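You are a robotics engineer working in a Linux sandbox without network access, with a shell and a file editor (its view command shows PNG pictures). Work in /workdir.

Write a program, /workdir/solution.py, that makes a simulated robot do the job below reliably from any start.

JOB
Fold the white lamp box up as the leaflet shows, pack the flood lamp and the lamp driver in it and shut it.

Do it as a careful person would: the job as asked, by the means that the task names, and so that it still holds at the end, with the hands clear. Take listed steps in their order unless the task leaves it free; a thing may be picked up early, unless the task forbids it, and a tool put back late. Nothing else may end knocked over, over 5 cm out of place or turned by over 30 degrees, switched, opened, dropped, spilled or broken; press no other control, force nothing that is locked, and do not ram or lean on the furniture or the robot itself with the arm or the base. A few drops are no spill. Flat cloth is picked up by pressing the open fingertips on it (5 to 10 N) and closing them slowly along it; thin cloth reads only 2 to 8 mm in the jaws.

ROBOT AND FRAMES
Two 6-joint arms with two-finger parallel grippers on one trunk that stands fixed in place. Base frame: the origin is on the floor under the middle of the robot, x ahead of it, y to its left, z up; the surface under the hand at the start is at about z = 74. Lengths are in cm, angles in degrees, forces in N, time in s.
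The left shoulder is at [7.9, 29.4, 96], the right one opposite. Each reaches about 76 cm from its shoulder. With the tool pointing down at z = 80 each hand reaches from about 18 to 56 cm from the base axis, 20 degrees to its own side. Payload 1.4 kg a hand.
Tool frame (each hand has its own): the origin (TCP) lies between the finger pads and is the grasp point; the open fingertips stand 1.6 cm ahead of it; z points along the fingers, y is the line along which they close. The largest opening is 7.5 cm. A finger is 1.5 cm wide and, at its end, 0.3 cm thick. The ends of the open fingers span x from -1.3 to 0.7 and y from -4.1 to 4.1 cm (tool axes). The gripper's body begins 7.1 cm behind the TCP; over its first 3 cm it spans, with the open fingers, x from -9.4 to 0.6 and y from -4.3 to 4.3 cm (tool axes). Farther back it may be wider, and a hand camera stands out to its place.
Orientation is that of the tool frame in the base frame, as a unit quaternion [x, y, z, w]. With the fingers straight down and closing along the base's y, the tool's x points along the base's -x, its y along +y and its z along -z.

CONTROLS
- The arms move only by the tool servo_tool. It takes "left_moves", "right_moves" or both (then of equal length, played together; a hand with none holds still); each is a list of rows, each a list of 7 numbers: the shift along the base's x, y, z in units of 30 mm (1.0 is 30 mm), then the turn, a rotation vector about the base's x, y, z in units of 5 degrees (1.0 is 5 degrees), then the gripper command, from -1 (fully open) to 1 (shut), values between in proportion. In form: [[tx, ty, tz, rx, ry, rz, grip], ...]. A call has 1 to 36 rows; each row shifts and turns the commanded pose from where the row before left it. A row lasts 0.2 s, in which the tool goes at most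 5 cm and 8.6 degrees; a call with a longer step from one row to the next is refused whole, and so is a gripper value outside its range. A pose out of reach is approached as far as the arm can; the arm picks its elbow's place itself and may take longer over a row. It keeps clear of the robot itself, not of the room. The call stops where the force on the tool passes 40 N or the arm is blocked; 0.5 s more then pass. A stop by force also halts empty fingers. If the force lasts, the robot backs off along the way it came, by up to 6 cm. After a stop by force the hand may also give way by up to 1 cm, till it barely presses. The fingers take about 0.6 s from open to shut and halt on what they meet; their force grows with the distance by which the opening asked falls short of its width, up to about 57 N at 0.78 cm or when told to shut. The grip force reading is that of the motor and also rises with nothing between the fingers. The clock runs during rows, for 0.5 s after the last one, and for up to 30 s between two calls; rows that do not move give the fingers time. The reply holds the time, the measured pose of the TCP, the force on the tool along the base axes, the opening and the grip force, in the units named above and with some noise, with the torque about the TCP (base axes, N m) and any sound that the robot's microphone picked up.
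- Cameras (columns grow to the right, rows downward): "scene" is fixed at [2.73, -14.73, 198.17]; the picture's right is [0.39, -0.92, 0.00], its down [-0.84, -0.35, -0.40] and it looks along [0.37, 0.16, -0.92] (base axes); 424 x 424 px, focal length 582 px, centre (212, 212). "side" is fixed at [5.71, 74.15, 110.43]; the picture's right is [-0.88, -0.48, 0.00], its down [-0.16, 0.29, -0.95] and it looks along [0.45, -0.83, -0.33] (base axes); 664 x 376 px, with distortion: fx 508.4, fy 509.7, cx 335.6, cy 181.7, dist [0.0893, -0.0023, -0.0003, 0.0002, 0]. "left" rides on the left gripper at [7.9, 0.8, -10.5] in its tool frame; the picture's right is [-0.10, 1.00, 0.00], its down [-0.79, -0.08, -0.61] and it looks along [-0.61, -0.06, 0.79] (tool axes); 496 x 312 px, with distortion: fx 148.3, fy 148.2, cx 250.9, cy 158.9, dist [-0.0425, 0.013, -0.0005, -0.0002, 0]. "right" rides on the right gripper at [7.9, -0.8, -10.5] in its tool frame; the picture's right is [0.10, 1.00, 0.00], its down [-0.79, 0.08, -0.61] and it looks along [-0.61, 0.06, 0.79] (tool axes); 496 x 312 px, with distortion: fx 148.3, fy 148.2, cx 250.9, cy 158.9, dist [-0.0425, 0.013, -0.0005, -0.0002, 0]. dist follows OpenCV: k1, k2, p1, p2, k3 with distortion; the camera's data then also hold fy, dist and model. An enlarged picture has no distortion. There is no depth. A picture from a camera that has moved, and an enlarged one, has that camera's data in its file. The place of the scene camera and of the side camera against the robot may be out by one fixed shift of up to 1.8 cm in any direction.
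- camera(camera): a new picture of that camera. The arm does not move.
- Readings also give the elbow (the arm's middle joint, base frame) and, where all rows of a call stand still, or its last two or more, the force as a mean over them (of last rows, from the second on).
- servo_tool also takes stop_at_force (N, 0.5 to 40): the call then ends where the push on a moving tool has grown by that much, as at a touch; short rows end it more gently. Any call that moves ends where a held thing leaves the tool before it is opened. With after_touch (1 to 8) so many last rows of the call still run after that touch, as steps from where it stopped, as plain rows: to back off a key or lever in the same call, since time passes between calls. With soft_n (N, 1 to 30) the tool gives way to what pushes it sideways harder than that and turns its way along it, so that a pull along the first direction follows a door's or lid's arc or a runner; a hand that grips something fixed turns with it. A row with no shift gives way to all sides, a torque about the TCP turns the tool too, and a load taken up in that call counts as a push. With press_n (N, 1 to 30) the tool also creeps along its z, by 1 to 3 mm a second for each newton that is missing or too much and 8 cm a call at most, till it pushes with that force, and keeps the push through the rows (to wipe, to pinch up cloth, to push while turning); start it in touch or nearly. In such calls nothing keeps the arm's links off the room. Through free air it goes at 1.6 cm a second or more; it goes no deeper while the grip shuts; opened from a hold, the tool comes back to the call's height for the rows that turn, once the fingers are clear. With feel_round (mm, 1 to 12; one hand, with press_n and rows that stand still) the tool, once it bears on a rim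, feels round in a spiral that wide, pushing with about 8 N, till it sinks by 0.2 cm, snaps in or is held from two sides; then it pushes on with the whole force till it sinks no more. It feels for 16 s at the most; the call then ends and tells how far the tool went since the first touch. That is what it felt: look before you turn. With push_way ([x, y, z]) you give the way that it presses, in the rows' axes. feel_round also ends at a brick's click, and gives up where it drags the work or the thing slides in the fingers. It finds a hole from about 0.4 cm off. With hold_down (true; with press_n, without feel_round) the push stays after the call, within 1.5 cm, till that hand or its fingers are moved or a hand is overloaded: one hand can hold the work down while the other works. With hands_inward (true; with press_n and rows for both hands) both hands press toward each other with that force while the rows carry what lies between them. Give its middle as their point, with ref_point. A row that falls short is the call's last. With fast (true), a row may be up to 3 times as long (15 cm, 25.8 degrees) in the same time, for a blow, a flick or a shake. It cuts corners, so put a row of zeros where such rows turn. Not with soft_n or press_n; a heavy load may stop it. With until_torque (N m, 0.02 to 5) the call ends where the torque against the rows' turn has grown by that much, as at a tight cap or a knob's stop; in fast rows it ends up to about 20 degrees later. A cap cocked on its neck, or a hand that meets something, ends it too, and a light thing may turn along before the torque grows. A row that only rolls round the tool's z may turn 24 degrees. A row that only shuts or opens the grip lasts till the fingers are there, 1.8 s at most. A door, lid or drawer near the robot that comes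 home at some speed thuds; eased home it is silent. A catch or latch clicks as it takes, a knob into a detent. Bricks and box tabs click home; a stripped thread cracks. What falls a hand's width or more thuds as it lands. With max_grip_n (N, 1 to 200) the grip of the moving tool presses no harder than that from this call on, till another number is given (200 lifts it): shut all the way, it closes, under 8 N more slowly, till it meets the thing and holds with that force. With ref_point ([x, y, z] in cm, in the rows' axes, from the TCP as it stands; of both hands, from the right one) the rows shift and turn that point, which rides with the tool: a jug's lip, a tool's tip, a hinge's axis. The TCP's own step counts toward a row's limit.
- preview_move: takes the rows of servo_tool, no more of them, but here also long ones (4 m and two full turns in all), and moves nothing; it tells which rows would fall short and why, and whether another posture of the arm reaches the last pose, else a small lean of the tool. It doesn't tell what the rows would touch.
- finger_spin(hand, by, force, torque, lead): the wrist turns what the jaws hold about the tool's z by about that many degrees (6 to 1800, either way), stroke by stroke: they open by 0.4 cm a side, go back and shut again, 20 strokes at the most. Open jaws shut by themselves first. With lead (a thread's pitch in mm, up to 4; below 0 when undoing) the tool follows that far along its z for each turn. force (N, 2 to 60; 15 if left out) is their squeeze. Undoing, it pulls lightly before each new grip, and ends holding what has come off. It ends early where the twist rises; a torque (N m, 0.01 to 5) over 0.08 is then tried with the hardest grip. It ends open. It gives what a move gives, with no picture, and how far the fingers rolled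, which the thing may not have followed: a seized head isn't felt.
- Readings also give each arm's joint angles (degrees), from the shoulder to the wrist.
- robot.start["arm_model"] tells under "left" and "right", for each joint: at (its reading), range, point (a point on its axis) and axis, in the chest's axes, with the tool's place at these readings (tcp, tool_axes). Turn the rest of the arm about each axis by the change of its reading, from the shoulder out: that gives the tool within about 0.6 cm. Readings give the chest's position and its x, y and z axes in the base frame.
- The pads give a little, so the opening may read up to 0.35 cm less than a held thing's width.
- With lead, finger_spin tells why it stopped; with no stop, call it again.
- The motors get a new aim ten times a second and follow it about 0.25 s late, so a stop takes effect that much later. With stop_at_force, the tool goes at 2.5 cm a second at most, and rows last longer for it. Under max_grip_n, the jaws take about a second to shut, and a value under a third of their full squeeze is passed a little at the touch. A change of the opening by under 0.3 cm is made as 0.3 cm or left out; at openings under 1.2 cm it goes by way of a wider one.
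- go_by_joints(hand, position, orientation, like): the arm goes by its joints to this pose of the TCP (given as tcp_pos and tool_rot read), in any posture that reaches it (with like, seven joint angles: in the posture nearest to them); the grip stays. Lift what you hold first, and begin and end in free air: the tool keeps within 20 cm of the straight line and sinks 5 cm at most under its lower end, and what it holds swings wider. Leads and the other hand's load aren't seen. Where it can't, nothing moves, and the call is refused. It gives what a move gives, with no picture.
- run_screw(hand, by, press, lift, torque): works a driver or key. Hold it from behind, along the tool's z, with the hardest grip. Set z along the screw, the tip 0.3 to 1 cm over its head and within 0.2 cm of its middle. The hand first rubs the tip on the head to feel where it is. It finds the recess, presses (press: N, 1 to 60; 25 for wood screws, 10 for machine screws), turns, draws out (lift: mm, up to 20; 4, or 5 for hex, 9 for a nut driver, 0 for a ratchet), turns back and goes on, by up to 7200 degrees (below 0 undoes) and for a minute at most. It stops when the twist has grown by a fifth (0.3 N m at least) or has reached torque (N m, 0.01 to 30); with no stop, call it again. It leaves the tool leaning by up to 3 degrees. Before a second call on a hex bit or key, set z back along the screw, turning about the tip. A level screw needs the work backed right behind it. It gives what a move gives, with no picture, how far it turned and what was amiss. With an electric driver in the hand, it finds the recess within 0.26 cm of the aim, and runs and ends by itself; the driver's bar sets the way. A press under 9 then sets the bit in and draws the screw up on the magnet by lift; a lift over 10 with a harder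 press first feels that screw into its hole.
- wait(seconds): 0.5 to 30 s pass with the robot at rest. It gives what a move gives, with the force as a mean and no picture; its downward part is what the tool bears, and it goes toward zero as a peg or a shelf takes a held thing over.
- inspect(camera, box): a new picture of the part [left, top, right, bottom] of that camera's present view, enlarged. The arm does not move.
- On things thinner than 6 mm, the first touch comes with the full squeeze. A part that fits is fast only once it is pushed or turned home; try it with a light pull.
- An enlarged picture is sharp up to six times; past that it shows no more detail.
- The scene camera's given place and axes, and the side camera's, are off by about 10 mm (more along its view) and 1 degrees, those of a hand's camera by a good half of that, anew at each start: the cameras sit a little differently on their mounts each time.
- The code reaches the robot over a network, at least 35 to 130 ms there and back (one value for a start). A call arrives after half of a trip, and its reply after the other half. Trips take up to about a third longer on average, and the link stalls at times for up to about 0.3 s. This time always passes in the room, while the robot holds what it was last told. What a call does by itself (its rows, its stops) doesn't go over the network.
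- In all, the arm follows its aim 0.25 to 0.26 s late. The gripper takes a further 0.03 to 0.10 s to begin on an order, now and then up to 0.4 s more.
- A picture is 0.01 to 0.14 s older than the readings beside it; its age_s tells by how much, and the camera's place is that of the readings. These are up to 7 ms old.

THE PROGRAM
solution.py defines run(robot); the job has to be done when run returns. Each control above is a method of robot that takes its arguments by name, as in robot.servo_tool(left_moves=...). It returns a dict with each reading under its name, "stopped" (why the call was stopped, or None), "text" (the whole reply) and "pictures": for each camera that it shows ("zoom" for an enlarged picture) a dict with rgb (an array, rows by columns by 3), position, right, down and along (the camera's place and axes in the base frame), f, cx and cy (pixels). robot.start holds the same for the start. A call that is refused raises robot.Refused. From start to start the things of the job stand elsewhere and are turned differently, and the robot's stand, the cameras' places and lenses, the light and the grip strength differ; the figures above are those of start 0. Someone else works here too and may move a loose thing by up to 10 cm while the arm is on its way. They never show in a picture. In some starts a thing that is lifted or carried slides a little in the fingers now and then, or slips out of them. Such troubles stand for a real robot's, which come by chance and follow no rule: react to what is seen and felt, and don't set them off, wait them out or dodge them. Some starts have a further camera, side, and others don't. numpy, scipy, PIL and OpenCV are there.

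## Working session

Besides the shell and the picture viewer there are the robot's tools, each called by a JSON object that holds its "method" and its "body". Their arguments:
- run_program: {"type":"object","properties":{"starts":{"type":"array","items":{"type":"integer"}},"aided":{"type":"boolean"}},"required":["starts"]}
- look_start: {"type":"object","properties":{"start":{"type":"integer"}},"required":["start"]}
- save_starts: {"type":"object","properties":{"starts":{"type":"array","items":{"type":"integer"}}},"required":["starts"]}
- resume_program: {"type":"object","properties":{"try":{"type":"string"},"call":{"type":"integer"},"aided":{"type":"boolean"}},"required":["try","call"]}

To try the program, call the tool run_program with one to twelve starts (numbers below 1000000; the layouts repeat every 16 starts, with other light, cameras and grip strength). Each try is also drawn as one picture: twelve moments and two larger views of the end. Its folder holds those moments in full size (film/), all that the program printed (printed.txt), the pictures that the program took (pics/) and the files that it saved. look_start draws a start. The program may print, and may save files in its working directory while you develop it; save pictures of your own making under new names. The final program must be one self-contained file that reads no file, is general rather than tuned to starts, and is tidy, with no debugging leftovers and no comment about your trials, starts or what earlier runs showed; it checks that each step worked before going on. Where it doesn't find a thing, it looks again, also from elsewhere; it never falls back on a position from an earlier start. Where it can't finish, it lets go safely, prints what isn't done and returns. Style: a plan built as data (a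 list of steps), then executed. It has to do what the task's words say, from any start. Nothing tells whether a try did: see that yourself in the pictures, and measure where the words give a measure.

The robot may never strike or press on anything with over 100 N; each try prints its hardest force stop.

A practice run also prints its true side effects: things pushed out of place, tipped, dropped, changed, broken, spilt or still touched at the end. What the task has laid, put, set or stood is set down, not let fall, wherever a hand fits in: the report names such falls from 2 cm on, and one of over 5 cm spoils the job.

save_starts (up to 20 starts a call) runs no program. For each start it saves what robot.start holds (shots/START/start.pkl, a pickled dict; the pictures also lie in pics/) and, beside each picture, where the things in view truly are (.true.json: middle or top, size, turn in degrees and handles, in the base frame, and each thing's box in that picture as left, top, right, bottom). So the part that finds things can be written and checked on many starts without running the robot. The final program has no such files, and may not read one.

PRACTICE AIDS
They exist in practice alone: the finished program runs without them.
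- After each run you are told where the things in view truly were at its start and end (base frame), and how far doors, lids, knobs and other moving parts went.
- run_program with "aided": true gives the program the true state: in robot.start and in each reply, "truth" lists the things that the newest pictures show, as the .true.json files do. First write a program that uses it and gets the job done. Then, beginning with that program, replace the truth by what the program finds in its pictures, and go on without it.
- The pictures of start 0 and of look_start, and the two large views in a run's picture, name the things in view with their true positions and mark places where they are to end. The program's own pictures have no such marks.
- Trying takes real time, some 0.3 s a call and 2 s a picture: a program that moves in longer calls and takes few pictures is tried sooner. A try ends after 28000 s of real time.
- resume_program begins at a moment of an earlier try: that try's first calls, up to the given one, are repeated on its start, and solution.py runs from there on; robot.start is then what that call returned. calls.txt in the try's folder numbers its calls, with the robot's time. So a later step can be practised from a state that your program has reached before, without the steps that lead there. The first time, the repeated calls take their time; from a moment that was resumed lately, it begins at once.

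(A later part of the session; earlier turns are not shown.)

{"method": "run_program", "body": {"starts": [260,261,262,263,264,265,266,267,268,269,270,271]}}

```text
start 260: the program ran to its end; ended at 722 s after 343 calls; force stops 1, the hardest at 40 N; side effects: none; picture: runs/084_start260/film.png
truly, at the start (base frame, cm): white lamp box middle [48.8, -4.7, 74.1], turned 88.0 degrees; flood lamp middle [42.3, 21.8, 75.2], turned -126.0 degrees; white lamp box inside top [48.4, -4.7, 74.2], turned 88.0 degrees; lamp driver middle [29.7, -39.1, 74.9], turned -69.0 degrees; white lamp box right lid wing middle [32.9, 6.0, 74.1], turned to 0.0 degrees (shut 90.0, open 0.0); white lamp box left lid wing middle [32.0, -14.1, 74.1], turned to 0.0 degrees (shut 90.0, open 0.0); white lamp box left back ear middle [40.3, -15.0, 74.1], turned to 0.0 degrees (shut 90.0, open 0.0); white lamp box tuck flap middle [24.8, -3.7, 74.1], turned to -0.0 degrees (shut 90.0, open 0.0); white lamp box lid middle [32.5, -4.1, 74.1], turned to -0.0 degrees (shut 90.0, open 0.0); white lamp box right back ear middle [41.2, 6.2, 74.1], turned to 0.0 degrees (shut 90.0, open 0.0); white lamp box left wall top middle [48.2, -19.8, 74.1], turned to -0.0 degrees (shut 90.0, open 0.0); white lamp box left inner wall middle [48.0, -23.0, 74.1], turned to -0.0 degrees (shut 90.0, open 0.0); white lamp box left outer wall middle [48.3, -16.4, 74.1], turned to -0.0 degrees (shut 90.0, open 0.0); white lamp box back wall middle [40.6, -4.4, 74.1], turned to -0.0 degrees (shut 90.0, open 0.0); white lamp box right outer wall middle [49.3, 6.9, 74.1], turned to -0.0 degrees (shut 90.0, open 0.0); white lamp box right wall top middle [49.5, 10.3, 74.1], turned to -0.0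 degrees (shut 90.0, open 0.0)
truly, at the end (base frame, cm): white lamp box middle [40.1, -0.3, 74.1], turned -85.0 degrees; flood lamp middle [39.3, 2.0, 75.4], turned -86.0 degrees; white lamp box inside top [40.5, -0.2, 74.2], turned -85.0 degrees; lamp driver middle [39.9, -4.1, 75.1], turned 5.0 degrees; white lamp box left wall top middle [39.3, 8.1, 80.3], turned to 91.3 degrees (shut 90.0, open 0.0); white lamp box right wall top middle [40.8, -8.6, 80.3], turned to 92.6 degrees (shut 90.0, open 0.0); white lamp box right front ear middle [37.9, -8.9, 77.1], turned to 89.5 degrees (shut 90.0, open 0.0); white lamp box left front ear middle [36.4, 7.8, 77.1], turned to 89.4 degrees (shut 90.0, open 0.0); white lamp box left outer wall middle [39.3, 8.3, 77.2], turned to 89.6 degrees (shut 90.0, open 0.0); white lamp box right outer wall middle [40.8, -8.8, 77.2], turned to 89.6 degrees (shut 90.0, open 0.0); white lamp box left lid wing middle [39.4, 7.5, 77.8], turned to 89.1 degrees (shut 90.0, open 0.0); white lamp box left inner wall middle [39.4, 7.8, 77.3], turned to 88.1 degrees (shut 90.0, open 0.0); white lamp box right lid wing middle [40.8, -8.0, 77.8], turned to 90.7 degrees (shut 90.0, open 0.0); white lamp box right inner wall middle [40.8, -8.3, 77.3], turned to 86.7 degrees (shut 90.0, open 0.0); white lamp box left back ear middle [42.1, 8.3, 77.0], turned to 89.5 degrees (shut 90.0, open 0.0); white lamp box right back ear middle [43.6, -8.4, 77.0], turned to 89.5 degrees (shut 90.0, open 0.0)
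truly, parts that move: white lamp box right lid wing turns from 90 (shut) to 0 (open) degrees: 0 at the start, -0.4 to 166.4 on the way, 90.7 at the end; white lamp box left lid wing turns from 90 (shut) to 0 (open) degrees: 0 at the start, 0 to 161.8 on the way, 89.1 at the end; white lamp box left back ear turns from 90 (shut) to 0 (open) degrees: 0 at the start, -24.6 to 159 on the way, 89.5 at the end; white lamp box tuck flap turns from 90 (shut) to 0 (open) degrees: -0 at the start, -1.1 to 124 on the way, 88.2 at the end; white lamp box lid turns from 90 (shut) to 0 (open) degrees: -0 at the start, -2.2 to 91.4 on the way, 91.4 at the end; white lamp box right back ear turns from 90 (shut) to 0 (open) degrees: 0 at the start, -24.6 to 153.6 on the way, 89.5 at the end; white lamp box left wall top turns from 90 (shut) to 0 (open) degrees: -0 at the start, -0 to 100.8 on the way, 91.3 at the end; white lamp box left inner wall turns from 90 (shut) to 0 (open) degrees: -0 at the start, -0 to 103.8 on the way, 88.1 at the end
The box is folded up, packed and shut.

start 261: the program ran to its end; ended at 630 s after 301 calls; force stops 0; side effects: none; picture: runs/084_start261/film.png
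truly, at the start (base frame, cm): white lamp box middle [37.8, -17.8, 74.1], turned -47.0 degrees; flood lamp middle [41.4, 29.4, 75.2], turned 81.0 degrees; white lamp box inside top [38.1, -17.5, 74.2], turned -47.0 degrees; lamp driver middle [54.8, -50.3, 74.9], turned -106.0 degrees; white lamp box front wall middle [31.8, -23.4, 74.1], turned to 0.0 degrees (shut 90.0, open 0.0); white lamp box right front ear middle [39.1, -31.0, 74.1], turned to -0.0 degrees (shut 90.0, open 0.0); white lamp box left front ear middle [24.7, -15.5, 74.1], turned to -0.0 degrees (shut 90.0, open 0.0); white lamp box right outer wall middle [45.8, -26.4, 74.1], turned to -0.0 degrees (shut 90.0, open 0.0); white lamp box left outer wall middle [29.9, -9.2, 74.1], turned to -0.0 degrees (shut 90.0, open 0.0); red lead middle [32.9, 56.9, 74.3]; white lamp box right wall top middle [48.0, -28.8, 74.1], turned to -0.0 degrees (shut 90.0, open 0.0); white lamp box left wall top middle [27.6, -6.8, 74.1], turned to -0.0 degrees (shut 90.0, open 0.0); white lamp box back wall middle [43.8, -12.2, 74.1], turned to -0.0 degrees (shut 90.0, open 0.0); red plug middle [42.2, 54.6, 74.6], turned -90.0 degrees; white lamp box right inner wall middle [50.3, -31.2, 74.1], turned to -0.0 degrees (shut 90.0, open 0.0); white lamp box left inner wall middle [25.4, -4.4, 74.1], turned to -0.0 degrees (shut 90.0, open 0.0)
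truly, at the end (base frame, cm): white lamp box middle [39.4, 1.3, 74.1], turned -91.0 degrees; flood lamp middle [38.5, 3.7, 75.4], turned 88.0 degrees; white lamp box inside top [39.8, 1.3, 74.2], turned -91.0 degrees; lamp driver middle [38.9, -2.2, 75.1], turned 179.0 degrees; white lamp box left wall top middle [39.6, 9.6, 80.3], turned to 93.0 degrees (shut 90.0, open 0.0); white lamp box left front ear middle [36.7, 9.7, 77.1], turned to 89.5 degrees (shut 90.0, open 0.0); white lamp box left outer wall middle [39.6, 9.9, 77.2], turned to 89.6 degrees (shut 90.0, open 0.0); white lamp box left lid wing middle [39.6, 9.1, 77.8], turned to 89.1 degrees (shut 90.0, open 0.0); white lamp box left inner wall middle [39.6, 9.4, 77.3], turned to 86.3 degrees (shut 90.0, open 0.0); white lamp box left back ear middle [42.4, 9.6, 77.0], turned to 89.5 degrees (shut 90.0, open 0.0); white lamp box right wall top middle [39.3, -7.1, 80.3], turned to 94.2 degrees (shut 90.0, open 0.0); white lamp box right front ear middle [36.4, -7.0, 77.1], turned to 89.5 degrees (shut 90.0, open 0.0); white lamp box right outer wall middle [39.3, -7.3, 77.2], turned to 89.6 degrees (shut 90.0, open 0.0); white lamp box right lid wing middle [39.3, -6.5, 77.8], turned to 89.1 degrees (shut 90.0, open 0.0); white lamp box right inner wall middle [39.3, -6.8, 77.2], turned to 85.1 degrees (shut 90.0, open 0.0); white lamp box right back ear middle [42.1, -7.2, 77.0], turned to 89.5 degrees (shut 90.0, open 0.0)
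truly, parts that move: white lamp box front wall turns from 90 (shut) to 0 (open) degrees: 0 at the start, 0 to 152.5 on the way, 89.2 at the end; white lamp box right front ear turns from 90 (shut) to 0 (open) degrees: -0 at the start, -27.5 to 172 on the way, 89.5 at the end; white lamp box left front ear turns from 90 (shut) to 0 (open) degrees: -0 at the start, -27.5 to 168.4 on the way, 89.5 at the end; white lamp box right outer wall turns from 90 (shut) to 0 (open) degrees: -0 at the start, -0.1 to 90.5 on the way, 89.6 at the end; white lamp box left outer wall turns from 90 (shut) to 0 (open) degrees: -0 at the start, -0 to 90.4 on the way, 89.6 at the end; white lamp box right wall top turns from 90 (shut) to 0 (open) degrees: -0 at the start, -0 to 96.4 on the way, 94.2 at the end; white lamp box left wall top turns from 90 (shut) to 0 (open) degrees: -0 at the start, -0.4 to 100.6 on the way, 93 at the end; white lamp box back wall turns from 90 (shut) to 0 (open) degrees: -0 at the start, -0 to 153.5 on the way, 91.2 at the end
The box is folded up, packed and shut.

start 262: the program ran to its end; ended at 624 s after 292 calls; force stops 0; side effects: none; picture: runs/084_start262/film.png
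truly, at the start (base frame, cm): white lamp box middle [36.3, -8.8, 74.1], turned -78.0 degrees; flood lamp middle [45.5, 28.2, 75.2], turned -37.0 degrees; white lamp box inside top [36.7, -8.8, 74.2], turned -78.0 degrees; lamp driver middle [42.7, -39.7, 74.9], turned -148.0 degrees; white lamp box right front ear middle [30.6, -20.8, 74.1], turned to -0.0 degrees (shut 90.0, open 0.0); white lamp box front wall middle [28.3, -10.5, 74.1], turned to 0.0 degrees (shut 90.0, open 0.0); white lamp box right outer wall middle [38.7, -20.3, 74.1], turned to -0.0 degrees (shut 90.0, open 0.0); red plug middle [37.2, 54.6, 74.6], turned -90.0 degrees; red lead middle [27.9, 56.9, 74.3]; white lamp box right wall top middle [39.3, -23.6, 74.1], turned to -0.0 degrees (shut 90.0, open 0.0); white lamp box right inner wall middle [40.0, -26.8, 74.1], turned to -0.0 degrees (shut 90.0, open 0.0); red plug middle [37.2, 59.3, 74.6], turned -90.0 degrees; white lamp box left front ear middle [26.3, -0.1, 74.1], turned to -0.0 degrees (shut 90.0, open 0.0); white lamp box right back ear middle [46.3, -17.6, 74.1], turned to 0.0 degrees (shut 90.0, open 0.0); white lamp box back wall middle [44.3, -7.2, 74.1], turned to -0.0 degrees (shut 90.0, open 0.0); white lamp box left outer wall middle [33.9, 2.6, 74.1], turned to -0.0 degrees (shut 90.0, open 0.0)
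truly, at the end (base frame, cm): white lamp box middle [40.4, 0.4, 74.1], turned -93.0 degrees; flood lamp middle [39.5, 2.6, 75.4], turned -4.0 degrees; white lamp box inside top [40.8, 0.4, 74.2], turned -93.0 degrees; lamp driver middle [39.9, -3.2, 75.1], turned 178.0 degrees; white lamp box left wall top middle [40.8, 8.7, 80.3], turned to 87.8 degrees (shut 90.0, open 0.0); white lamp box right wall top middle [40.0, -8.0, 80.3], turned to 90.3 degrees (shut 90.0, open 0.0); white lamp box left front ear middle [37.9, 8.9, 77.1], turned to 89.6 degrees (shut 90.0, open 0.0); white lamp box right front ear middle [37.1, -7.8, 77.1], turned to 89.5 degrees (shut 90.0, open 0.0); white lamp box left outer wall middle [40.8, 9.0, 77.2], turned to 89.6 degrees (shut 90.0, open 0.0); white lamp box right outer wall middle [40.0, -8.2, 77.2], turned to 89.6 degrees (shut 90.0, open 0.0); white lamp box left lid wing middle [40.8, 8.1, 77.8], turned to 90.0 degrees (shut 90.0, open 0.0); white lamp box left inner wall middle [40.8, 8.5, 77.3], turned to 91.5 degrees (shut 90.0, open 0.0); white lamp box right lid wing middle [40.0, -7.3, 77.8], turned to 90.7 degrees (shut 90.0, open 0.0); white lamp box right inner wall middle [40.0, -7.7, 77.3], turned to 89.0 degrees (shut 90.0, open 0.0); white lamp box right back ear middle [42.8, -8.1, 77.0], turned to 89.5 degrees (shut 90.0, open 0.0); white lamp box left back ear middle [43.6, 8.6, 77.0], turned to 89.5 degrees (shut 90.0, open 0.0)
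truly, parts that move: white lamp box right front ear turns from 90 (shut) to 0 (open) degrees: -0 at the start, -31.8 to 172 on the way, 89.5 at the end; white lamp box front wall turns from 90 (shut) to 0 (open) degrees: 0 at the start, 0 to 154.2 on the way, 89.2 at the end; white lamp box right outer wall turns from 90 (shut) to 0 (open) degrees: -0 at the start, -0 to 90.9 on the way, 89.6 at the end; white lamp box right wall top turns from 90 (shut) to 0 (open) degrees: -0 at the start, -0 to 93.5 on the way, 90.3 at the end; white lamp box right inner wall turns from 90 (shut) to 0 (open) degrees: -0 at the start, -0 to 108.2 on the way, 89 at the end; white lamp box left front ear turns from 90 (shut) to 0 (open) degrees: -0 at the start, -31.8 to 172 on the way, 89.6 at the end; white lamp box right back ear turns from 90 (shut) to 0 (open) degrees: 0 at the start, -28.8 to 153.8 on the way, 89.5 at the end; white lamp box back wall turns from 90 (shut) to 0 (open) degrees: -0 at the start, -0 to 153.3 on the way, 91.2 at the end
The box is folded up, packed and shut.

start 263: the program ran to its end; ended at 661 s after 329 calls; force stops 1, the hardest at 40 N; side effects: none; picture: runs/084_start263/film.png
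truly, at the start (base frame, cm): white lamp box middle [43.9, 7.1, 74.1], turned 126.0 degrees; flood lamp middle [33.9, 31.2, 75.2], turned -24.0 degrees; white lamp box inside top [43.6, 6.9, 74.2], turned 126.0 degrees; lamp driver middle [35.1, -21.2, 74.9], turned -27.0 degrees; white lamp box left lid wing middle [36.5, -10.6, 74.1], turned to 0.0 degrees (shut 90.0, open 0.0); white lamp box lid middle [30.7, -2.4, 74.1], turned to -0.0 degrees (shut 90.0, open 0.0); white lamp box tuck flap middle [24.4, -6.9, 74.1], turned to -0.0 degrees (shut 90.0, open 0.0); white lamp box left back ear middle [43.6, -6.1, 74.1], turned to 0.0 degrees (shut 90.0, open 0.0); white lamp box right back ear middle [31.2, 11.0, 74.1], turned to 0.0 degrees (shut 90.0, open 0.0); white lamp box back wall middle [37.3, 2.3, 74.1], turned to -0.0 degrees (shut 90.0, open 0.0); white lamp box right wall top middle [35.1, 19.3, 74.1], turned to -0.0 degrees (shut 90.0, open 0.0); white lamp box right inner wall middle [33.2, 22.0, 74.1], turned to -0.0 degrees (shut 90.0, open 0.0); white lamp box right outer wall middle [37.1, 16.6, 74.1], turned to -0.0 degrees (shut 90.0, open 0.0); white lamp box right lid wing middle [24.8, 5.7, 74.1], turned to 0.0 degrees (shut 90.0, open 0.0); white lamp box right front ear middle [44.2, 20.4, 74.1], turned to -0.0 degrees (shut 90.0, open 0.0); white lamp box left outer wall middle [50.8, -2.3, 74.1], turned to -0.0 degrees (shut 90.0, open 0.0)
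truly, at the end (base frame, cm): white lamp box middle [40.8, -0.7, 74.1], turned -91.0 degrees; flood lamp middle [40.3, 1.3, 75.4], turned -6.0 degrees; white lamp box inside top [41.2, -0.7, 74.2], turned -91.0 degrees; lamp driver middle [40.5, -4.2, 75.1], turned 1.0 degrees; white lamp box left wall top middle [40.9, 7.6, 80.3], turned to 91.0 degrees (shut 90.0, open 0.0); white lamp box right wall top middle [40.7, -9.1, 80.3], turned to 94.0 degrees (shut 90.0, open 0.0); white lamp box left front ear middle [38.0, 7.7, 77.1], turned to 89.6 degrees (shut 90.0, open 0.0); white lamp box left outer wall middle [40.9, 7.9, 77.2], turned to 89.6 degrees (shut 90.0, open 0.0); white lamp box left lid wing middle [40.9, 7.0, 77.8], turned to 90.2 degrees (shut 90.0, open 0.0); white lamp box left inner wall middle [40.9, 7.4, 77.3], turned to 88.3 degrees (shut 90.0, open 0.0); white lamp box right front ear middle [37.8, -9.1, 77.1], turned to 89.5 degrees (shut 90.0, open 0.0); white lamp box right outer wall middle [40.7, -9.3, 77.2], turned to 89.6 degrees (shut 90.0, open 0.0); white lamp box right lid wing middle [40.8, -8.5, 77.8], turned to 89.1 degrees (shut 90.0, open 0.0); white lamp box right inner wall middle [40.7, -8.8, 77.2], turned to 85.3 degrees (shut 90.0, open 0.0); white lamp box left back ear middle [43.7, 7.6, 77.0], turned to 89.5 degrees (shut 90.0, open 0.0); white lamp box right back ear middle [43.5, -9.1, 77.0], turned to 89.5 degrees (shut 90.0, open 0.0)
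truly, parts that move: white lamp box left lid wing turns from 90 (shut) to 0 (open) degrees: 0 at the start, 0 to 164 on the way, 90.2 at the end; white lamp box lid turns from 90 (shut) to 0 (open) degrees: -0 at the start, -3.5 to 91.2 on the way, 91.2 at the end; white lamp box tuck flap turns from 90 (shut) to 0 (open) degrees: -0 at the start, -0.4 to 124 on the way, 88.4 at the end; white lamp box left back ear turns from 90 (shut) to 0 (open) degrees: 0 at the start, -28.2 to 169.1 on the way, 89.5 at the end; white lamp box right back ear turns from 90 (shut) to 0 (open) degrees: 0 at the start, -28.2 to 151.4 on the way, 89.5 at the end; white lamp box back wall turns from 90 (shut) to 0 (open) degrees: -0 at the start, -0 to 153.2 on the way, 91.2 at the end; white lamp box right wall top turns from 90 (shut) to 0 (open) degrees: -0 at the start, -0 to 96.1 on the way, 94 at the end; white lamp box right inner wall turns from 90 (shut) to 0 (open) degrees: -0 at the start, -0 to 107.3 on the way, 85.3 at the end
The box is folded up, packed and shut.

start 264: the program ran to its end; ended at 679 s after 346 calls; force stops 0; side effects: none; picture: runs/084_start264/film.png
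truly, at the start (base frame, cm): white lamp box middle [33.7, -17.4, 74.1], turned 57.0 degrees; flood lamp middle [47.3, 19.3, 75.2], turned -116.0 degrees; white lamp box inside top [33.3, -17.2, 74.2], turned 57.0 degrees; lamp driver middle [44.1, -36.4, 74.9], turned 110.0 degrees; red plug middle [37.2, 49.6, 74.6], turned -90.0 degrees; red lead middle [27.9, 51.9, 74.3]; red plug middle [37.2, 54.3, 74.6], turned -90.0 degrees; white lamp box left outer wall middle [27.2, -27.2, 74.1], turned to -0.0 degrees (shut 90.0, open 0.0); white lamp box left front ear middle [34.5, -30.6, 74.1], turned to -0.0 degrees (shut 90.0, open 0.0); white lamp box left wall top middle [25.4, -29.9, 74.1], turned to -0.0 degrees (shut 90.0, open 0.0); white lamp box front wall middle [40.5, -21.9, 74.1], turned to 0.0 degrees (shut 90.0, open 0.0); white lamp box left back ear middle [21.1, -21.8, 74.1], turned to 0.0 degrees (shut 90.0, open 0.0); white lamp box left inner wall middle [23.6, -32.7, 74.1], turned to -0.0 degrees (shut 90.0, open 0.0); white lamp box back wall middle [26.8, -12.9, 74.1], turned to -0.0 degrees (shut 90.0, open 0.0); white lamp box left lid wing middle [14.5, -16.8, 74.1], turned to 0.0 degrees (shut 90.0, open 0.0); white lamp box right front ear middle [46.2, -13.0, 74.1], turned to -0.0 degrees (shut 90.0, open 0.0)
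truly, at the end (base frame, cm): white lamp box middle [38.4, 1.4, 74.1], turned -88.0 degrees; flood lamp middle [38.0, 3.8, 75.4], turned -89.0 degrees; white lamp box inside top [38.8, 1.4, 74.2], turned -88.0 degrees; lamp driver middle [38.3, -2.1, 75.1], turned -177.0 degrees; white lamp box left wall top middle [38.1, 9.7, 80.3], turned to 91.5 degrees (shut 90.0, open 0.0); white lamp box left front ear middle [35.2, 9.6, 77.1], turned to 89.5 degrees (shut 90.0, open 0.0); white lamp box left outer wall middle [38.1, 10.0, 77.2], turned to 89.6 degrees (shut 90.0, open 0.0); white lamp box left lid wing middle [38.2, 9.2, 77.8], turned to 89.1 degrees (shut 90.0, open 0.0); white lamp box left inner wall middle [38.1, 9.5, 77.3], turned to 87.8 degrees (shut 90.0, open 0.0); white lamp box right wall top middle [38.6, -7.0, 80.3], turned to 88.6 degrees (shut 90.0, open 0.0); white lamp box left back ear middle [40.9, 9.8, 77.0], turned to 89.5 degrees (shut 90.0, open 0.0); white lamp box right front ear middle [35.7, -7.1, 77.1], turned to 89.5 degrees (shut 90.0, open 0.0); white lamp box right outer wall middle [38.6, -7.2, 77.2], turned to 89.6 degrees (shut 90.0, open 0.0); white lamp box right lid wing middle [38.6, -6.4, 77.8], turned to 89.1 degrees (shut 90.0, open 0.0); white lamp box right inner wall middle [38.6, -6.7, 77.3], turned to 90.8 degrees (shut 90.0, open 0.0); white lamp box right back ear middle [41.4, -6.9, 77.0], turned to 89.5 degrees (shut 90.0, open 0.0)
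truly, parts that move: white lamp box left outer wall turns from 90 (shut) to 0 (open) degrees: -0 at the start, -0 to 90.5 on the way, 89.6 at the end; white lamp box left front ear turns from 90 (shut) to 0 (open) degrees: -0 at the start, -27.5 to 166.5 on the way, 89.5 at the end; white lamp box left wall top turns from 90 (shut) to 0 (open) degrees: -0 at the start, -0 to 100.6 on the way, 91.5 at the end; white lamp box front wall turns from 90 (shut) to 0 (open) degrees: 0 at the start, -0.1 to 153.2 on the way, 89.2 at the end; white lamp box left back ear turns from 90 (shut) to 0 (open) degrees: 0 at the start, -27.5 to 171.3 on the way, 89.5 at the end; white lamp box left inner wall turns from 90 (shut) to 0 (open) degrees: -0 at the start, -0.1 to 106.3 on the way, 87.8 at the end; white lamp box back wall turns from 90 (shut) to 0 (open) degrees: -0 at the start, -0 to 152.9 on the way, 91.2 at the end; white lamp box left lid wing turns from 90 (shut) to 0 (open) degrees: 0 at the start, 0 to 161.6 on the way, 89.1 at the end
The box is folded up, packed and shut.

start 265: the program ran to its end; ended at 607 s after 296 calls; force stops 0; side effects: none; picture: runs/084_start265/film.png
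truly, at the start (base frame, cm): white lamp box middle [35.3, -16.3, 74.1], turned -21.0 degrees; flood lamp middle [30.5, 33.3, 75.2], turned 168.0 degrees; white lamp box inside top [35.4, -15.9, 74.2], turned -21.0 degrees; lamp driver middle [45.9, -33.2, 74.9], turned 118.0 degrees; white lamp box front wall middle [32.3, -23.9, 74.1], turned to 0.0 degrees (shut 90.0, open 0.0); white lamp box right front ear middle [42.2, -27.6, 74.1], turned to -0.0 degrees (shut 90.0, open 0.0); white lamp box left front ear middle [22.5, -19.9, 74.1], turned to -0.0 degrees (shut 90.0, open 0.0); white lamp box right outer wall middle [46.2, -20.6, 74.1], turned to -0.0 degrees (shut 90.0, open 0.0); white lamp box left outer wall middle [24.4, -12.0, 74.1], turned to -0.0 degrees (shut 90.0, open 0.0); white lamp box back wall middle [38.3, -8.6, 74.1], turned to -0.0 degrees (shut 90.0, open 0.0); red plug middle [37.2, 59.6, 74.6], turned -90.0 degrees; white lamp box right wall top middle [49.3, -21.8, 74.1], turned to -0.0 degrees (shut 90.0, open 0.0); red lead middle [27.9, 61.9, 74.3]; white lamp box left wall top middle [21.3, -10.8, 74.1], turned to -0.0 degrees (shut 90.0, open 0.0); white lamp box right back ear middle [48.1, -12.7, 74.1], turned to 0.0 degrees (shut 90.0, open 0.0); white lamp box left back ear middle [28.4, -4.9, 74.1], turned to 0.0 degrees (shut 90.0, open 0.0)
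truly, at the end (base frame, cm): white lamp box middle [40.8, 1.3, 74.1], turned -91.0 degrees; flood lamp middle [40.1, 3.5, 75.4], turned 90.0 degrees; white lamp box inside top [41.2, 1.3, 74.2], turned -91.0 degrees; lamp driver middle [40.4, -2.5, 75.1], turned -180.0 degrees; white lamp box left wall top middle [40.9, 9.7, 80.3], turned to 94.5 degrees (shut 90.0, open 0.0); white lamp box left front ear middle [38.0, 9.7, 77.1], turned to 89.5 degrees (shut 90.0, open 0.0); white lamp box right wall top middle [40.7, -7.1, 80.3], turned to 90.8 degrees (shut 90.0, open 0.0); white lamp box left outer wall middle [40.9, 9.9, 77.2], turned to 89.6 degrees (shut 90.0, open 0.0); white lamp box left lid wing middle [40.9, 9.0, 77.8], turned to 90.6 degrees (shut 90.0, open 0.0); white lamp box left inner wall middle [40.9, 9.4, 77.2], turned to 84.8 degrees (shut 90.0, open 0.0); white lamp box right front ear middle [37.8, -7.0, 77.1], turned to 89.5 degrees (shut 90.0, open 0.0); white lamp box right outer wall middle [40.7, -7.3, 77.2], turned to 89.6 degrees (shut 90.0, open 0.0); white lamp box right lid wing middle [40.7, -6.5, 77.8], turned to 89.1 degrees (shut 90.0, open 0.0); white lamp box right inner wall middle [40.7, -6.8, 77.3], turned to 88.5 degrees (shut 90.0, open 0.0); white lamp box left back ear middle [43.7, 9.6, 77.0], turned to 89.5 degrees (shut 90.0, open 0.0); white lamp box right back ear middle [43.5, -7.1, 77.0], turned to 89.5 degrees (shut 90.0, open 0.0)
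truly, parts that move: white lamp box front wall turns from 90 (shut) to 0 (open) degrees: 0 at the start, 0 to 153.1 on the way, 89.2 at the end; white lamp box right front ear turns from 90 (shut) to 0 (open) degrees: -0 at the start, -27.5 to 170.9 on the way, 89.5 at the end; white lamp box left front ear turns from 90 (shut) to 0 (open) degrees: -0 at the start, -27.5 to 172 on the way, 89.5 at the end; white lamp box right outer wall turns from 90 (shut) to 0 (open) degrees: -0 at the start, -0.1 to 90.5 on the way, 89.6 at the end; white lamp box left outer wall turns from 90 (shut) to 0 (open) degrees: -0 at the start, -0.1 to 90.5 on the way, 89.6 at the end; white lamp box back wall turns from 90 (shut) to 0 (open) degrees: -0 at the start, -0 to 153.1 on the way, 91.2 at the end; white lamp box right wall top turns from 90 (shut) to 0 (open) degrees: -0 at the start, -0 to 94 on the way, 90.8 at the end; white lamp box left wall top turns from 90 (shut) to 0 (open) degrees: -0 at the start, -0 to 100.5 on the way, 94.5 at the end
The box is folded up, packed and shut.

start 266: the program ran to its end; ended at 620 s after 303 calls; force stops 0; side effects: none; picture: runs/084_start266/film.png
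truly, at the start (base frame, cm): white lamp box middle [24.9, -7.2, 74.1], turned -111.0 degrees; flood lamp middle [37.7, 33.8, 75.2], turned 85.0 degrees; white lamp box inside top [25.3, -7.3, 74.2], turned -111.0 degrees; lamp driver middle [44.5, -26.8, 74.9], turned 81.0 degrees; red plug middle [32.2, 59.7, 74.6], turned -90.0 degrees; red plug middle [32.1, 64.3, 74.6], turned -90.0 degrees; red lead middle [22.9, 61.9, 74.3]; white lamp box back wall middle [32.5, -10.2, 74.1], turned to -0.0 degrees (shut 90.0, open 0.0); white lamp box right back ear middle [28.5, -19.9, 74.1], turned to 0.0 degrees (shut 90.0, open 0.0); white lamp box right lid wing middle [36.5, -22.5, 74.1], turned to 0.0 degrees (shut 90.0, open 0.0); white lamp box right outer wall middle [20.6, -18.1, 74.1], turned to -0.0 degrees (shut 90.0, open 0.0); white lamp box lid middle [40.1, -13.1, 74.1], turned to -0.0 degrees (shut 90.0, open 0.0); white lamp box right wall top middle [19.4, -21.2, 74.1], turned to -0.0 degrees (shut 90.0, open 0.0); white lamp box right inner wall middle [18.3, -24.2, 74.1], turned to -0.0 degrees (shut 90.0, open 0.0); white lamp box left back ear middle [36.2, -0.2, 74.1], turned to 0.0 degrees (shut 90.0, open 0.0); white lamp box right front ear middle [13.6, -14.1, 74.1], turned to -0.0 degrees (shut 90.0, open 0.0)
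truly, at the end (base frame, cm): white lamp box middle [39.5, -0.6, 74.1], turned -89.0 degrees; flood lamp middle [39.2, 1.6, 75.4], turned 91.0 degrees; white lamp box inside top [39.9, -0.6, 74.2], turned -89.0 degrees; lamp driver middle [39.4, -4.3, 75.1], turned 1.0 degrees; white lamp box right wall top middle [39.7, -9.0, 80.3], turned to 94.1 degrees (shut 90.0, open 0.0); white lamp box left wall top middle [39.4, 7.8, 80.3], turned to 89.7 degrees (shut 90.0, open 0.0); white lamp box right outer wall middle [39.7, -9.2, 77.2], turned to 89.6 degrees (shut 90.0, open 0.0); white lamp box right lid wing middle [39.7, -8.3, 77.8], turned to 90.8 degrees (shut 90.0, open 0.0); white lamp box right inner wall middle [39.7, -8.7, 77.2], turned to 85.3 degrees (shut 90.0, open 0.0); white lamp box left front ear middle [36.5, 7.7, 77.1], turned to 89.5 degrees (shut 90.0, open 0.0); white lamp box left outer wall middle [39.4, 8.0, 77.2], turned to 89.6 degrees (shut 90.0, open 0.0); white lamp box right back ear middle [42.5, -8.9, 77.0], turned to 89.5 degrees (shut 90.0, open 0.0); white lamp box left lid wing middle [39.4, 7.2, 77.8], turned to 89.1 degrees (shut 90.0, open 0.0); white lamp box left inner wall middle [39.4, 7.5, 77.3], turned to 89.7 degrees (shut 90.0, open 0.0); white lamp box left back ear middle [42.2, 7.8, 77.0], turned to 89.5 degrees (shut 90.0, open 0.0); white lamp box lid middle [39.5, -0.6, 80.1], turned to 91.2 degrees (shut 90.0, open 0.0)
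truly, parts that move: white lamp box back wall turns from 90 (shut) to 0 (open) degrees: -0 at the start, -0 to 152.8 on the way, 91.2 at the end; white lamp box right back ear turns from 90 (shut) to 0 (open) degrees: 0 at the start, -27.5 to 153.5 on the way, 89.5 at the end; white lamp box right lid wing turns from 90 (shut) to 0 (open) degrees: 0 at the start, -0.9 to 164.1 on the way, 90.8 at the end; white lamp box right outer wall turns from 90 (shut) to 0 (open) degrees: -0 at the start, -0.1 to 90.5 on the way, 89.6 at the end; white lamp box lid turns from 90 (shut) to 0 (open) degrees: -0 at the start, -3.1 to 91.2 on the way, 91.2 at the end; white lamp box right wall top turns from 90 (shut) to 0 (open) degrees: -0 at the start, -0 to 96.5 on the way, 94.1 at the end; white lamp box right inner wall turns from 90 (shut) to 0 (open) degrees: -0 at the start, -0 to 107.3 on the way, 85.3 at the end; white lamp box left back ear turns from 90 (shut) to 0 (open) degrees: 0 at the start, -27.5 to 167.3 on the way, 89.5 at the end
The box is folded up, packed and shut.

start 267: the program ran to its end; ended at 680 s after 339 calls; force stops 1, the hardest at 40 N; side effects: none; picture: runs/084_start267/film.png
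truly, at the start (base frame, cm): white lamp box middle [35.3, 7.6, 74.1], turned -58.0 degrees; flood lamp middle [22.6, 35.9, 75.2], turned 154.0 degrees; white lamp box inside top [35.6, 7.9, 74.2], turned -58.0 degrees; lamp driver middle [29.7, -20.9, 74.9], turned -42.0 degrees; white lamp box right front ear middle [34.2, -5.6, 74.1], turned to -0.0 degrees (shut 90.0, open 0.0); white lamp box front wall middle [28.4, 3.3, 74.1], turned to 0.0 degrees (shut 90.0, open 0.0); white lamp box right outer wall middle [41.6, -2.2, 74.1], turned to -0.0 degrees (shut 90.0, open 0.0); white lamp box right wall top middle [43.4, -5.0, 74.1], turned to -0.0 degrees (shut 90.0, open 0.0); white lamp box left front ear middle [22.9, 12.3, 74.1], turned to -0.0 degrees (shut 90.0, open 0.0); white lamp box left inner wall middle [25.5, 23.1, 74.1], turned to -0.0 degrees (shut 90.0, open 0.0); white lamp box left wall top middle [27.2, 20.3, 74.1], turned to -0.0 degrees (shut 90.0, open 0.0); white lamp box right inner wall middle [45.1, -7.8, 74.1], turned to -0.0 degrees (shut 90.0, open 0.0); white lamp box left back ear middle [36.4, 20.9, 74.1], turned to 0.0 degrees (shut 90.0, open 0.0); white lamp box left outer wall middle [29.0, 17.5, 74.1], turned to -0.0 degrees (shut 90.0, open 0.0); white lamp box left lid wing middle [43.7, 24.9, 74.1], turned to 0.0 degrees (shut 90.0, open 0.0); white lamp box right back ear middle [47.8, 3.0, 74.1], turned to 0.0 degrees (shut 90.0, open 0.0)
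truly, at the end (base frame, cm): white lamp box middle [40.0, 0.0, 74.1], turned -89.0 degrees; flood lamp middle [39.2, 2.8, 75.4], turned 178.0 degrees; white lamp box inside top [40.4, 0.0, 74.2], turned -89.0 degrees; lamp driver middle [39.3, -3.5, 75.1], turned 5.0 degrees; white lamp box left wall top middle [39.8, 8.4, 80.3], turned to 90.5 degrees (shut 90.0, open 0.0); white lamp box right wall top middle [40.1, -8.4, 80.3], turned to 92.6 degrees (shut 90.0, open 0.0); white lamp box left front ear middle [36.9, 8.3, 77.1], turned to 89.4 degrees (shut 90.0, open 0.0); white lamp box left outer wall middle [39.8, 8.6, 77.2], turned to 89.6 degrees (shut 90.0, open 0.0); white lamp box left lid wing middle [39.9, 7.8, 77.8], turned to 89.1 degrees (shut 90.0, open 0.0); white lamp box left inner wall middle [39.9, 8.1, 77.3], turned to 88.9 degrees (shut 90.0, open 0.0); white lamp box right front ear middle [37.2, -8.4, 77.1], turned to 89.4 degrees (shut 90.0, open 0.0); white lamp box right outer wall middle [40.1, -8.6, 77.2], turned to 89.6 degrees (shut 90.0, open 0.0); white lamp box right lid wing middle [40.1, -7.8, 77.8], turned to 89.1 degrees (shut 90.0, open 0.0); white lamp box right inner wall middle [40.1, -8.1, 77.3], turned to 86.7 degrees (shut 90.0, open 0.0); white lamp box left back ear middle [42.7, 8.4, 77.0], turned to 89.5 degrees (shut 90.0, open 0.0); white lamp box right back ear middle [42.9, -8.3, 77.0], turned to 89.5 degrees (shut 90.0, open 0.0)
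truly, parts that move: white lamp box right front ear turns from 90 (shut) to 0 (open) degrees: -0 at the start, -24.4 to 166.1 on the way, 89.4 at the end; white lamp box front wall turns from 90 (shut) to 0 (open) degrees: 0 at the start, 0 to 151.3 on the way, 89.2 at the end; white lamp box right outer wall turns from 90 (shut) to 0 (open) degrees: -0 at the start, -0.2 to 90.4 on the way, 89.6 at the end; white lamp box right wall top turns from 90 (shut) to 0 (open) degrees: -0 at the start, -0 to 94.9 on the way, 92.6 at the end; white lamp box left front ear turns from 90 (shut) to 0 (open) degrees: -0 at the start, -24.4 to 171.8 on the way, 89.4 at the end; white lamp box left inner wall turns from 90 (shut) to 0 (open) degrees: -0 at the start, -0.1 to 109.4 on the way, 88.9 at the end; white lamp box left wall top turns from 90 (shut) to 0 (open) degrees: -0 at the start, -0.1 to 92.3 on the way, 90.5 at the end; white lamp box right inner wall turns from 90 (shut) to 0 (open) degrees: -0 at the start, -0.1 to 106.7 on the way, 86.7 at the end
The box is folded up, packed and shut.

start 268: the program ran to its end; ended at 644 s after 321 calls; force stops 0; side effects: none; picture: runs/084_start268/film.png
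truly, at the start (base frame, cm): white lamp box middle [27.2, -3.7, 74.1], turned -135.0 degrees; flood lamp middle [20.9, 25.4, 75.2], turned -16.0 degrees; white lamp box inside top [27.5, -4.0, 74.2], turned -135.0 degrees; lamp driver middle [24.5, -43.1, 74.9], turned 148.0 degrees; white lamp box right lid wing middle [31.8, -22.3, 74.1], turned to 0.0 degrees (shut 90.0, open 0.0); white lamp box left front ear middle [28.9, 9.5, 74.1], turned to -0.0 degrees (shut 90.0, open 0.0); white lamp box left outer wall middle [35.4, 4.6, 74.1], turned to -0.0 degrees (shut 90.0, open 0.0); white lamp box left wall top middle [37.8, 7.0, 74.1], turned to -0.0 degrees (shut 90.0, open 0.0); white lamp box left inner wall middle [40.1, 9.3, 74.1], turned to -0.0 degrees (shut 90.0, open 0.0); white lamp box right back ear middle [25.5, -16.9, 74.1], turned to 0.0 degrees (shut 90.0, open 0.0); white lamp box lid middle [38.8, -15.1, 74.1], turned to -0.0 degrees (shut 90.0, open 0.0); white lamp box front wall middle [21.4, 2.0, 74.1], turned to 0.0 degrees (shut 90.0, open 0.0); white lamp box tuck flap middle [44.3, -20.6, 74.1], turned to -0.0 degrees (shut 90.0, open 0.0); white lamp box left back ear middle [40.4, -1.8, 74.1], turned to 0.0 degrees (shut 90.0, open 0.0); white lamp box back wall middle [33.1, -9.5, 74.1], turned to -0.0 degrees (shut 90.0, open 0.0); white lamp box right outer wall middle [19.0, -12.0, 74.1], turned to -0.0 degrees (shut 90.0, open 0.0)
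truly, at the end (base frame, cm): white lamp box middle [39.3, -0.8, 74.1], turned -91.0 degrees; flood lamp middle [38.4, 1.2, 75.4], turned -2.0 degrees; white lamp box inside top [39.7, -0.8, 74.2], turned -91.0 degrees; lamp driver middle [38.5, -4.4, 75.1], turned -180.0 degrees; white lamp box right wall top middle [39.2, -9.2, 80.3], turned to 92.5 degrees (shut 90.0, open 0.0); white lamp box left wall top middle [39.5, 7.6, 80.3], turned to 95.1 degrees (shut 90.0, open 0.0); white lamp box right outer wall middle [39.2, -9.4, 77.2], turned to 89.6 degrees (shut 90.0, open 0.0); white lamp box right lid wing middle [39.2, -8.6, 77.8], turned to 89.1 degrees (shut 90.0, open 0.0); white lamp box right inner wall middle [39.2, -8.9, 77.3], turned to 86.9 degrees (shut 90.0, open 0.0); white lamp box left front ear middle [36.6, 7.6, 77.1], turned to 89.5 degrees (shut 90.0, open 0.0); white lamp box left outer wall middle [39.5, 7.8, 77.2], turned to 89.6 degrees (shut 90.0, open 0.0); white lamp box right back ear middle [42.0, -9.2, 77.0], turned to 89.5 degrees (shut 90.0, open 0.0); white lamp box left lid wing middle [39.5, 6.9, 77.8], turned to 90.4 degrees (shut 90.0, open 0.0); white lamp box left inner wall middle [39.5, 7.3, 77.2], turned to 84.2 degrees (shut 90.0, open 0.0); white lamp box left back ear middle [42.3, 7.5, 77.0], turned to 89.5 degrees (shut 90.0, open 0.0); white lamp box lid middle [39.3, -0.8, 80.1], turned to 91.2 degrees (shut 90.0, open 0.0)
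truly, parts that move: white lamp box right lid wing turns from 90 (shut) to 0 (open) degrees: 0 at the start, -0.9 to 160.3 on the way, 89.1 at the end; white lamp box left front ear turns from 90 (shut) to 0 (open) degrees: -0 at the start, -22.8 to 162.9 on the way, 89.5 at the end; white lamp box left outer wall turns from 90 (shut) to 0 (open) degrees: -0 at the start, -0 to 90.4 on the way, 89.6 at the end; white lamp box left wall top turns from 90 (shut) to 0 (open) degrees: -0 at the start, -0.3 to 100.7 on the way, 95.1 at the end; white lamp box left inner wall turns from 90 (shut) to 0 (open) degrees: -0 at the start, -0.1 to 103.2 on the way, 84.2 at the end; white lamp box right back ear turns from 90 (shut) to 0 (open) degrees: 0 at the start, -27.6 to 153.3 on the way, 89.5 at the end; white lamp box lid turns from 90 (shut) to 0 (open) degrees: -0 at the start, -3.1 to 91.2 on the way, 91.2 at the end; white lamp box front wall turns from 90 (shut) to 0 (open) degrees: 0 at the start, 0 to 150.8 on the way, 89.2 at the end
The box is folded up, packed and shut.

start 269: the program ran to its end; ended at 653 s after 314 calls; force stops 0; side effects: none; picture: runs/084_start269/film.png
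truly, at the start (base frame, cm): white lamp box middle [43.1, -17.1, 74.1], turned -166.0 degrees; flood lamp middle [36.1, 21.7, 75.2], turned 57.0 degrees; white lamp box inside top [43.2, -17.5, 74.2], turned -166.0 degrees; lamp driver middle [56.2, -45.1, 74.9], turned -107.0 degrees; white lamp box right back ear middle [34.8, -27.4, 74.1], turned to 0.0 degrees (shut 90.0, open 0.0); white lamp box right lid wing middle [37.3, -35.4, 74.1], turned to 0.0 degrees (shut 90.0, open 0.0); white lamp box right outer wall middle [31.8, -19.9, 74.1], turned to -0.0 degrees (shut 90.0, open 0.0); white lamp box right wall top middle [28.6, -20.7, 74.1], turned to -0.0 degrees (shut 90.0, open 0.0); white lamp box right inner wall middle [25.4, -21.5, 74.1], turned to -0.0 degrees (shut 90.0, open 0.0); white lamp box back wall middle [45.1, -25.1, 74.1], turned to -0.0 degrees (shut 90.0, open 0.0); white lamp box lid middle [47.1, -32.9, 74.1], turned to -0.0 degrees (shut 90.0, open 0.0); white lamp box right front ear middle [30.9, -11.8, 74.1], turned to -0.0 degrees (shut 90.0, open 0.0); white lamp box tuck flap middle [48.9, -40.4, 74.1], turned to -0.0 degrees (shut 90.0, open 0.0); white lamp box front wall middle [41.2, -9.2, 74.1], turned to 0.0 degrees (shut 90.0, open 0.0); white lamp box left back ear middle [55.3, -22.3, 74.1], turned to 0.0 degrees (shut 90.0, open 0.0); white lamp box left lid wing middle [56.8, -30.6, 74.1], turned to 0.0 degrees (shut 90.0, open 0.0)
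truly, at the end (base frame, cm): white lamp box middle [40.4, -0.9, 74.1], turned -89.0 degrees; flood lamp middle [39.4, 1.3, 75.4], turned 90.0 degrees; white lamp box inside top [40.8, -0.9, 74.2], turned -89.0 degrees; lamp driver middle [40.0, -4.5, 75.1], turned -176.0 degrees; white lamp box right wall top middle [40.6, -9.3, 80.3], turned to 91.2 degrees (shut 90.0, open 0.0); white lamp box left wall top middle [40.2, 7.5, 80.3], turned to 89.0 degrees (shut 90.0, open 0.0); white lamp box right front ear middle [37.7, -9.3, 77.1], turned to 89.5 degrees (shut 90.0, open 0.0); white lamp box right outer wall middle [40.6, -9.5, 77.2], turned to 89.6 degrees (shut 90.0, open 0.0); white lamp box left front ear middle [37.3, 7.4, 77.1], turned to 89.5 degrees (shut 90.0, open 0.0); white lamp box right lid wing middle [40.6, -8.7, 77.8], turned to 89.3 degrees (shut 90.0, open 0.0); white lamp box right inner wall middle [40.6, -9.0, 77.3], turned to 88.1 degrees (shut 90.0, open 0.0); white lamp box left outer wall middle [40.2, 7.7, 77.2], turned to 89.6 degrees (shut 90.0, open 0.0); white lamp box left lid wing middle [40.2, 6.8, 77.8], turned to 90.2 degrees (shut 90.0, open 0.0); white lamp box left inner wall middle [40.2, 7.2, 77.3], turned to 90.3 degrees (shut 90.0, open 0.0); white lamp box right back ear middle [43.4, -9.2, 77.0], turned to 89.5 degrees (shut 90.0, open 0.0); white lamp box left back ear middle [43.0, 7.5, 77.0], turned to 89.5 degrees (shut 90.0, open 0.0)
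truly, parts that move: white lamp box right back ear turns from 90 (shut) to 0 (open) degrees: 0 at the start, -28.6 to 154.1 on the way, 89.5 at the end; white lamp box right lid wing turns from 90 (shut) to 0 (open) degrees: 0 at the start, -1.2 to 163.3 on the way, 89.3 at the end; white lamp box right outer wall turns from 90 (shut) to 0 (open) degrees: -0 at the start, -0 to 90.5 on the way, 89.6 at the end; white lamp box right wall top turns from 90 (shut) to 0 (open) degrees: -0 at the start, -0.1 to 95.2 on the way, 91.2 at the end; white lamp box right inner wall turns from 90 (shut) to 0 (open) degrees: -0 at the start, -0 to 107.3 on the way, 88.1 at the end; white lamp box back wall turns from 90 (shut) to 0 (open) degrees: -0 at the start, -0 to 153.2 on the way, 91.2 at the end; white lamp box lid turns from 90 (shut) to 0 (open) degrees: -0 at the start, -3.4 to 91.2 on the way, 91.2 at the end; white lamp box right front ear turns from 90 (shut) to 0 (open) degrees: -0 at the start, -27.5 to 171.3 on the way, 89.5 at the end
The box is folded up, packed and shut.

start 270: the program ran to its end; ended at 645 s after 319 calls; force stops 1, the hardest at 40 N; side effects: none; picture: runs/084_start270/film.png
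truly, at the start (base frame, cm): white lamp box middle [36.7, -0.6, 74.1], turned -124.0 degrees; flood lamp middle [47.8, 21.9, 75.2], turned 70.0 degrees; white lamp box inside top [37.0, -0.8, 74.2], turned -124.0 degrees; lamp driver middle [35.5, -28.2, 74.9], turned 165.0 degrees; white lamp box right outer wall middle [30.2, -10.3, 74.1], turned to -0.0 degrees (shut 90.0, open 0.0); white lamp box right wall top middle [28.3, -13.1, 74.1], turned to -0.0 degrees (shut 90.0, open 0.0); white lamp box right inner wall middle [26.5, -15.8, 74.1], turned to -0.0 degrees (shut 90.0, open 0.0); white lamp box right back ear middle [37.5, -13.9, 74.1], turned to 0.0 degrees (shut 90.0, open 0.0); red plug middle [42.2, 64.6, 74.6], turned -90.0 degrees; red lead middle [32.9, 66.9, 74.3]; white lamp box right front ear middle [24.1, -4.9, 74.1], turned to -0.0 degrees (shut 90.0, open 0.0); white lamp box back wall middle [43.5, -5.2, 74.1], turned to -0.0 degrees (shut 90.0, open 0.0); red plug middle [42.2, 69.3, 74.6], turned -90.0 degrees; white lamp box right lid wing middle [44.7, -18.1, 74.1], turned to 0.0 degrees (shut 90.0, open 0.0); white lamp box front wall middle [29.9, 3.9, 74.1], turned to 0.0 degrees (shut 90.0, open 0.0); white lamp box lid middle [50.2, -9.7, 74.1], turned to -0.0 degrees (shut 90.0, open 0.0)
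truly, at the end (base frame, cm): white lamp box middle [39.2, -0.5, 74.1], turned -93.0 degrees; flood lamp middle [39.3, 1.9, 75.4], turned 85.0 degrees; white lamp box inside top [39.6, -0.5, 74.2], turned -93.0 degrees; lamp driver middle [38.5, -4.0, 75.1], turned 178.0 degrees; white lamp box left wall top middle [39.6, 7.9, 80.3], turned to 90.8 degrees (shut 90.0, open 0.0); white lamp box right wall top middle [38.7, -8.8, 80.3], turned to 93.1 degrees (shut 90.0, open 0.0); white lamp box left front ear middle [36.7, 8.0, 77.1], turned to 89.4 degrees (shut 90.0, open 0.0); white lamp box left outer wall middle [39.6, 8.1, 77.2], turned to 89.6 degrees (shut 90.0, open 0.0); white lamp box left lid wing middle [39.6, 7.3, 77.8], turned to 89.2 degrees (shut 90.0, open 0.0); white lamp box left inner wall middle [39.6, 7.6, 77.3], turned to 88.5 degrees (shut 90.0, open 0.0); white lamp box right outer wall middle [38.7, -9.1, 77.2], turned to 89.6 degrees (shut 90.0, open 0.0); white lamp box right lid wing middle [38.8, -8.3, 77.8], turned to 89.1 degrees (shut 90.0, open 0.0); white lamp box right inner wall middle [38.8, -8.6, 77.2], turned to 86.2 degrees (shut 90.0, open 0.0); white lamp box left back ear middle [42.4, 7.7, 77.0], turned to 89.5 degrees (shut 90.0, open 0.0); white lamp box right back ear middle [41.6, -9.0, 77.0], turned to 89.5 degrees (shut 90.0, open 0.0); white lamp box lid middle [39.2, -0.5, 80.1], turned to 91.4 degrees (shut 90.0, open 0.0)
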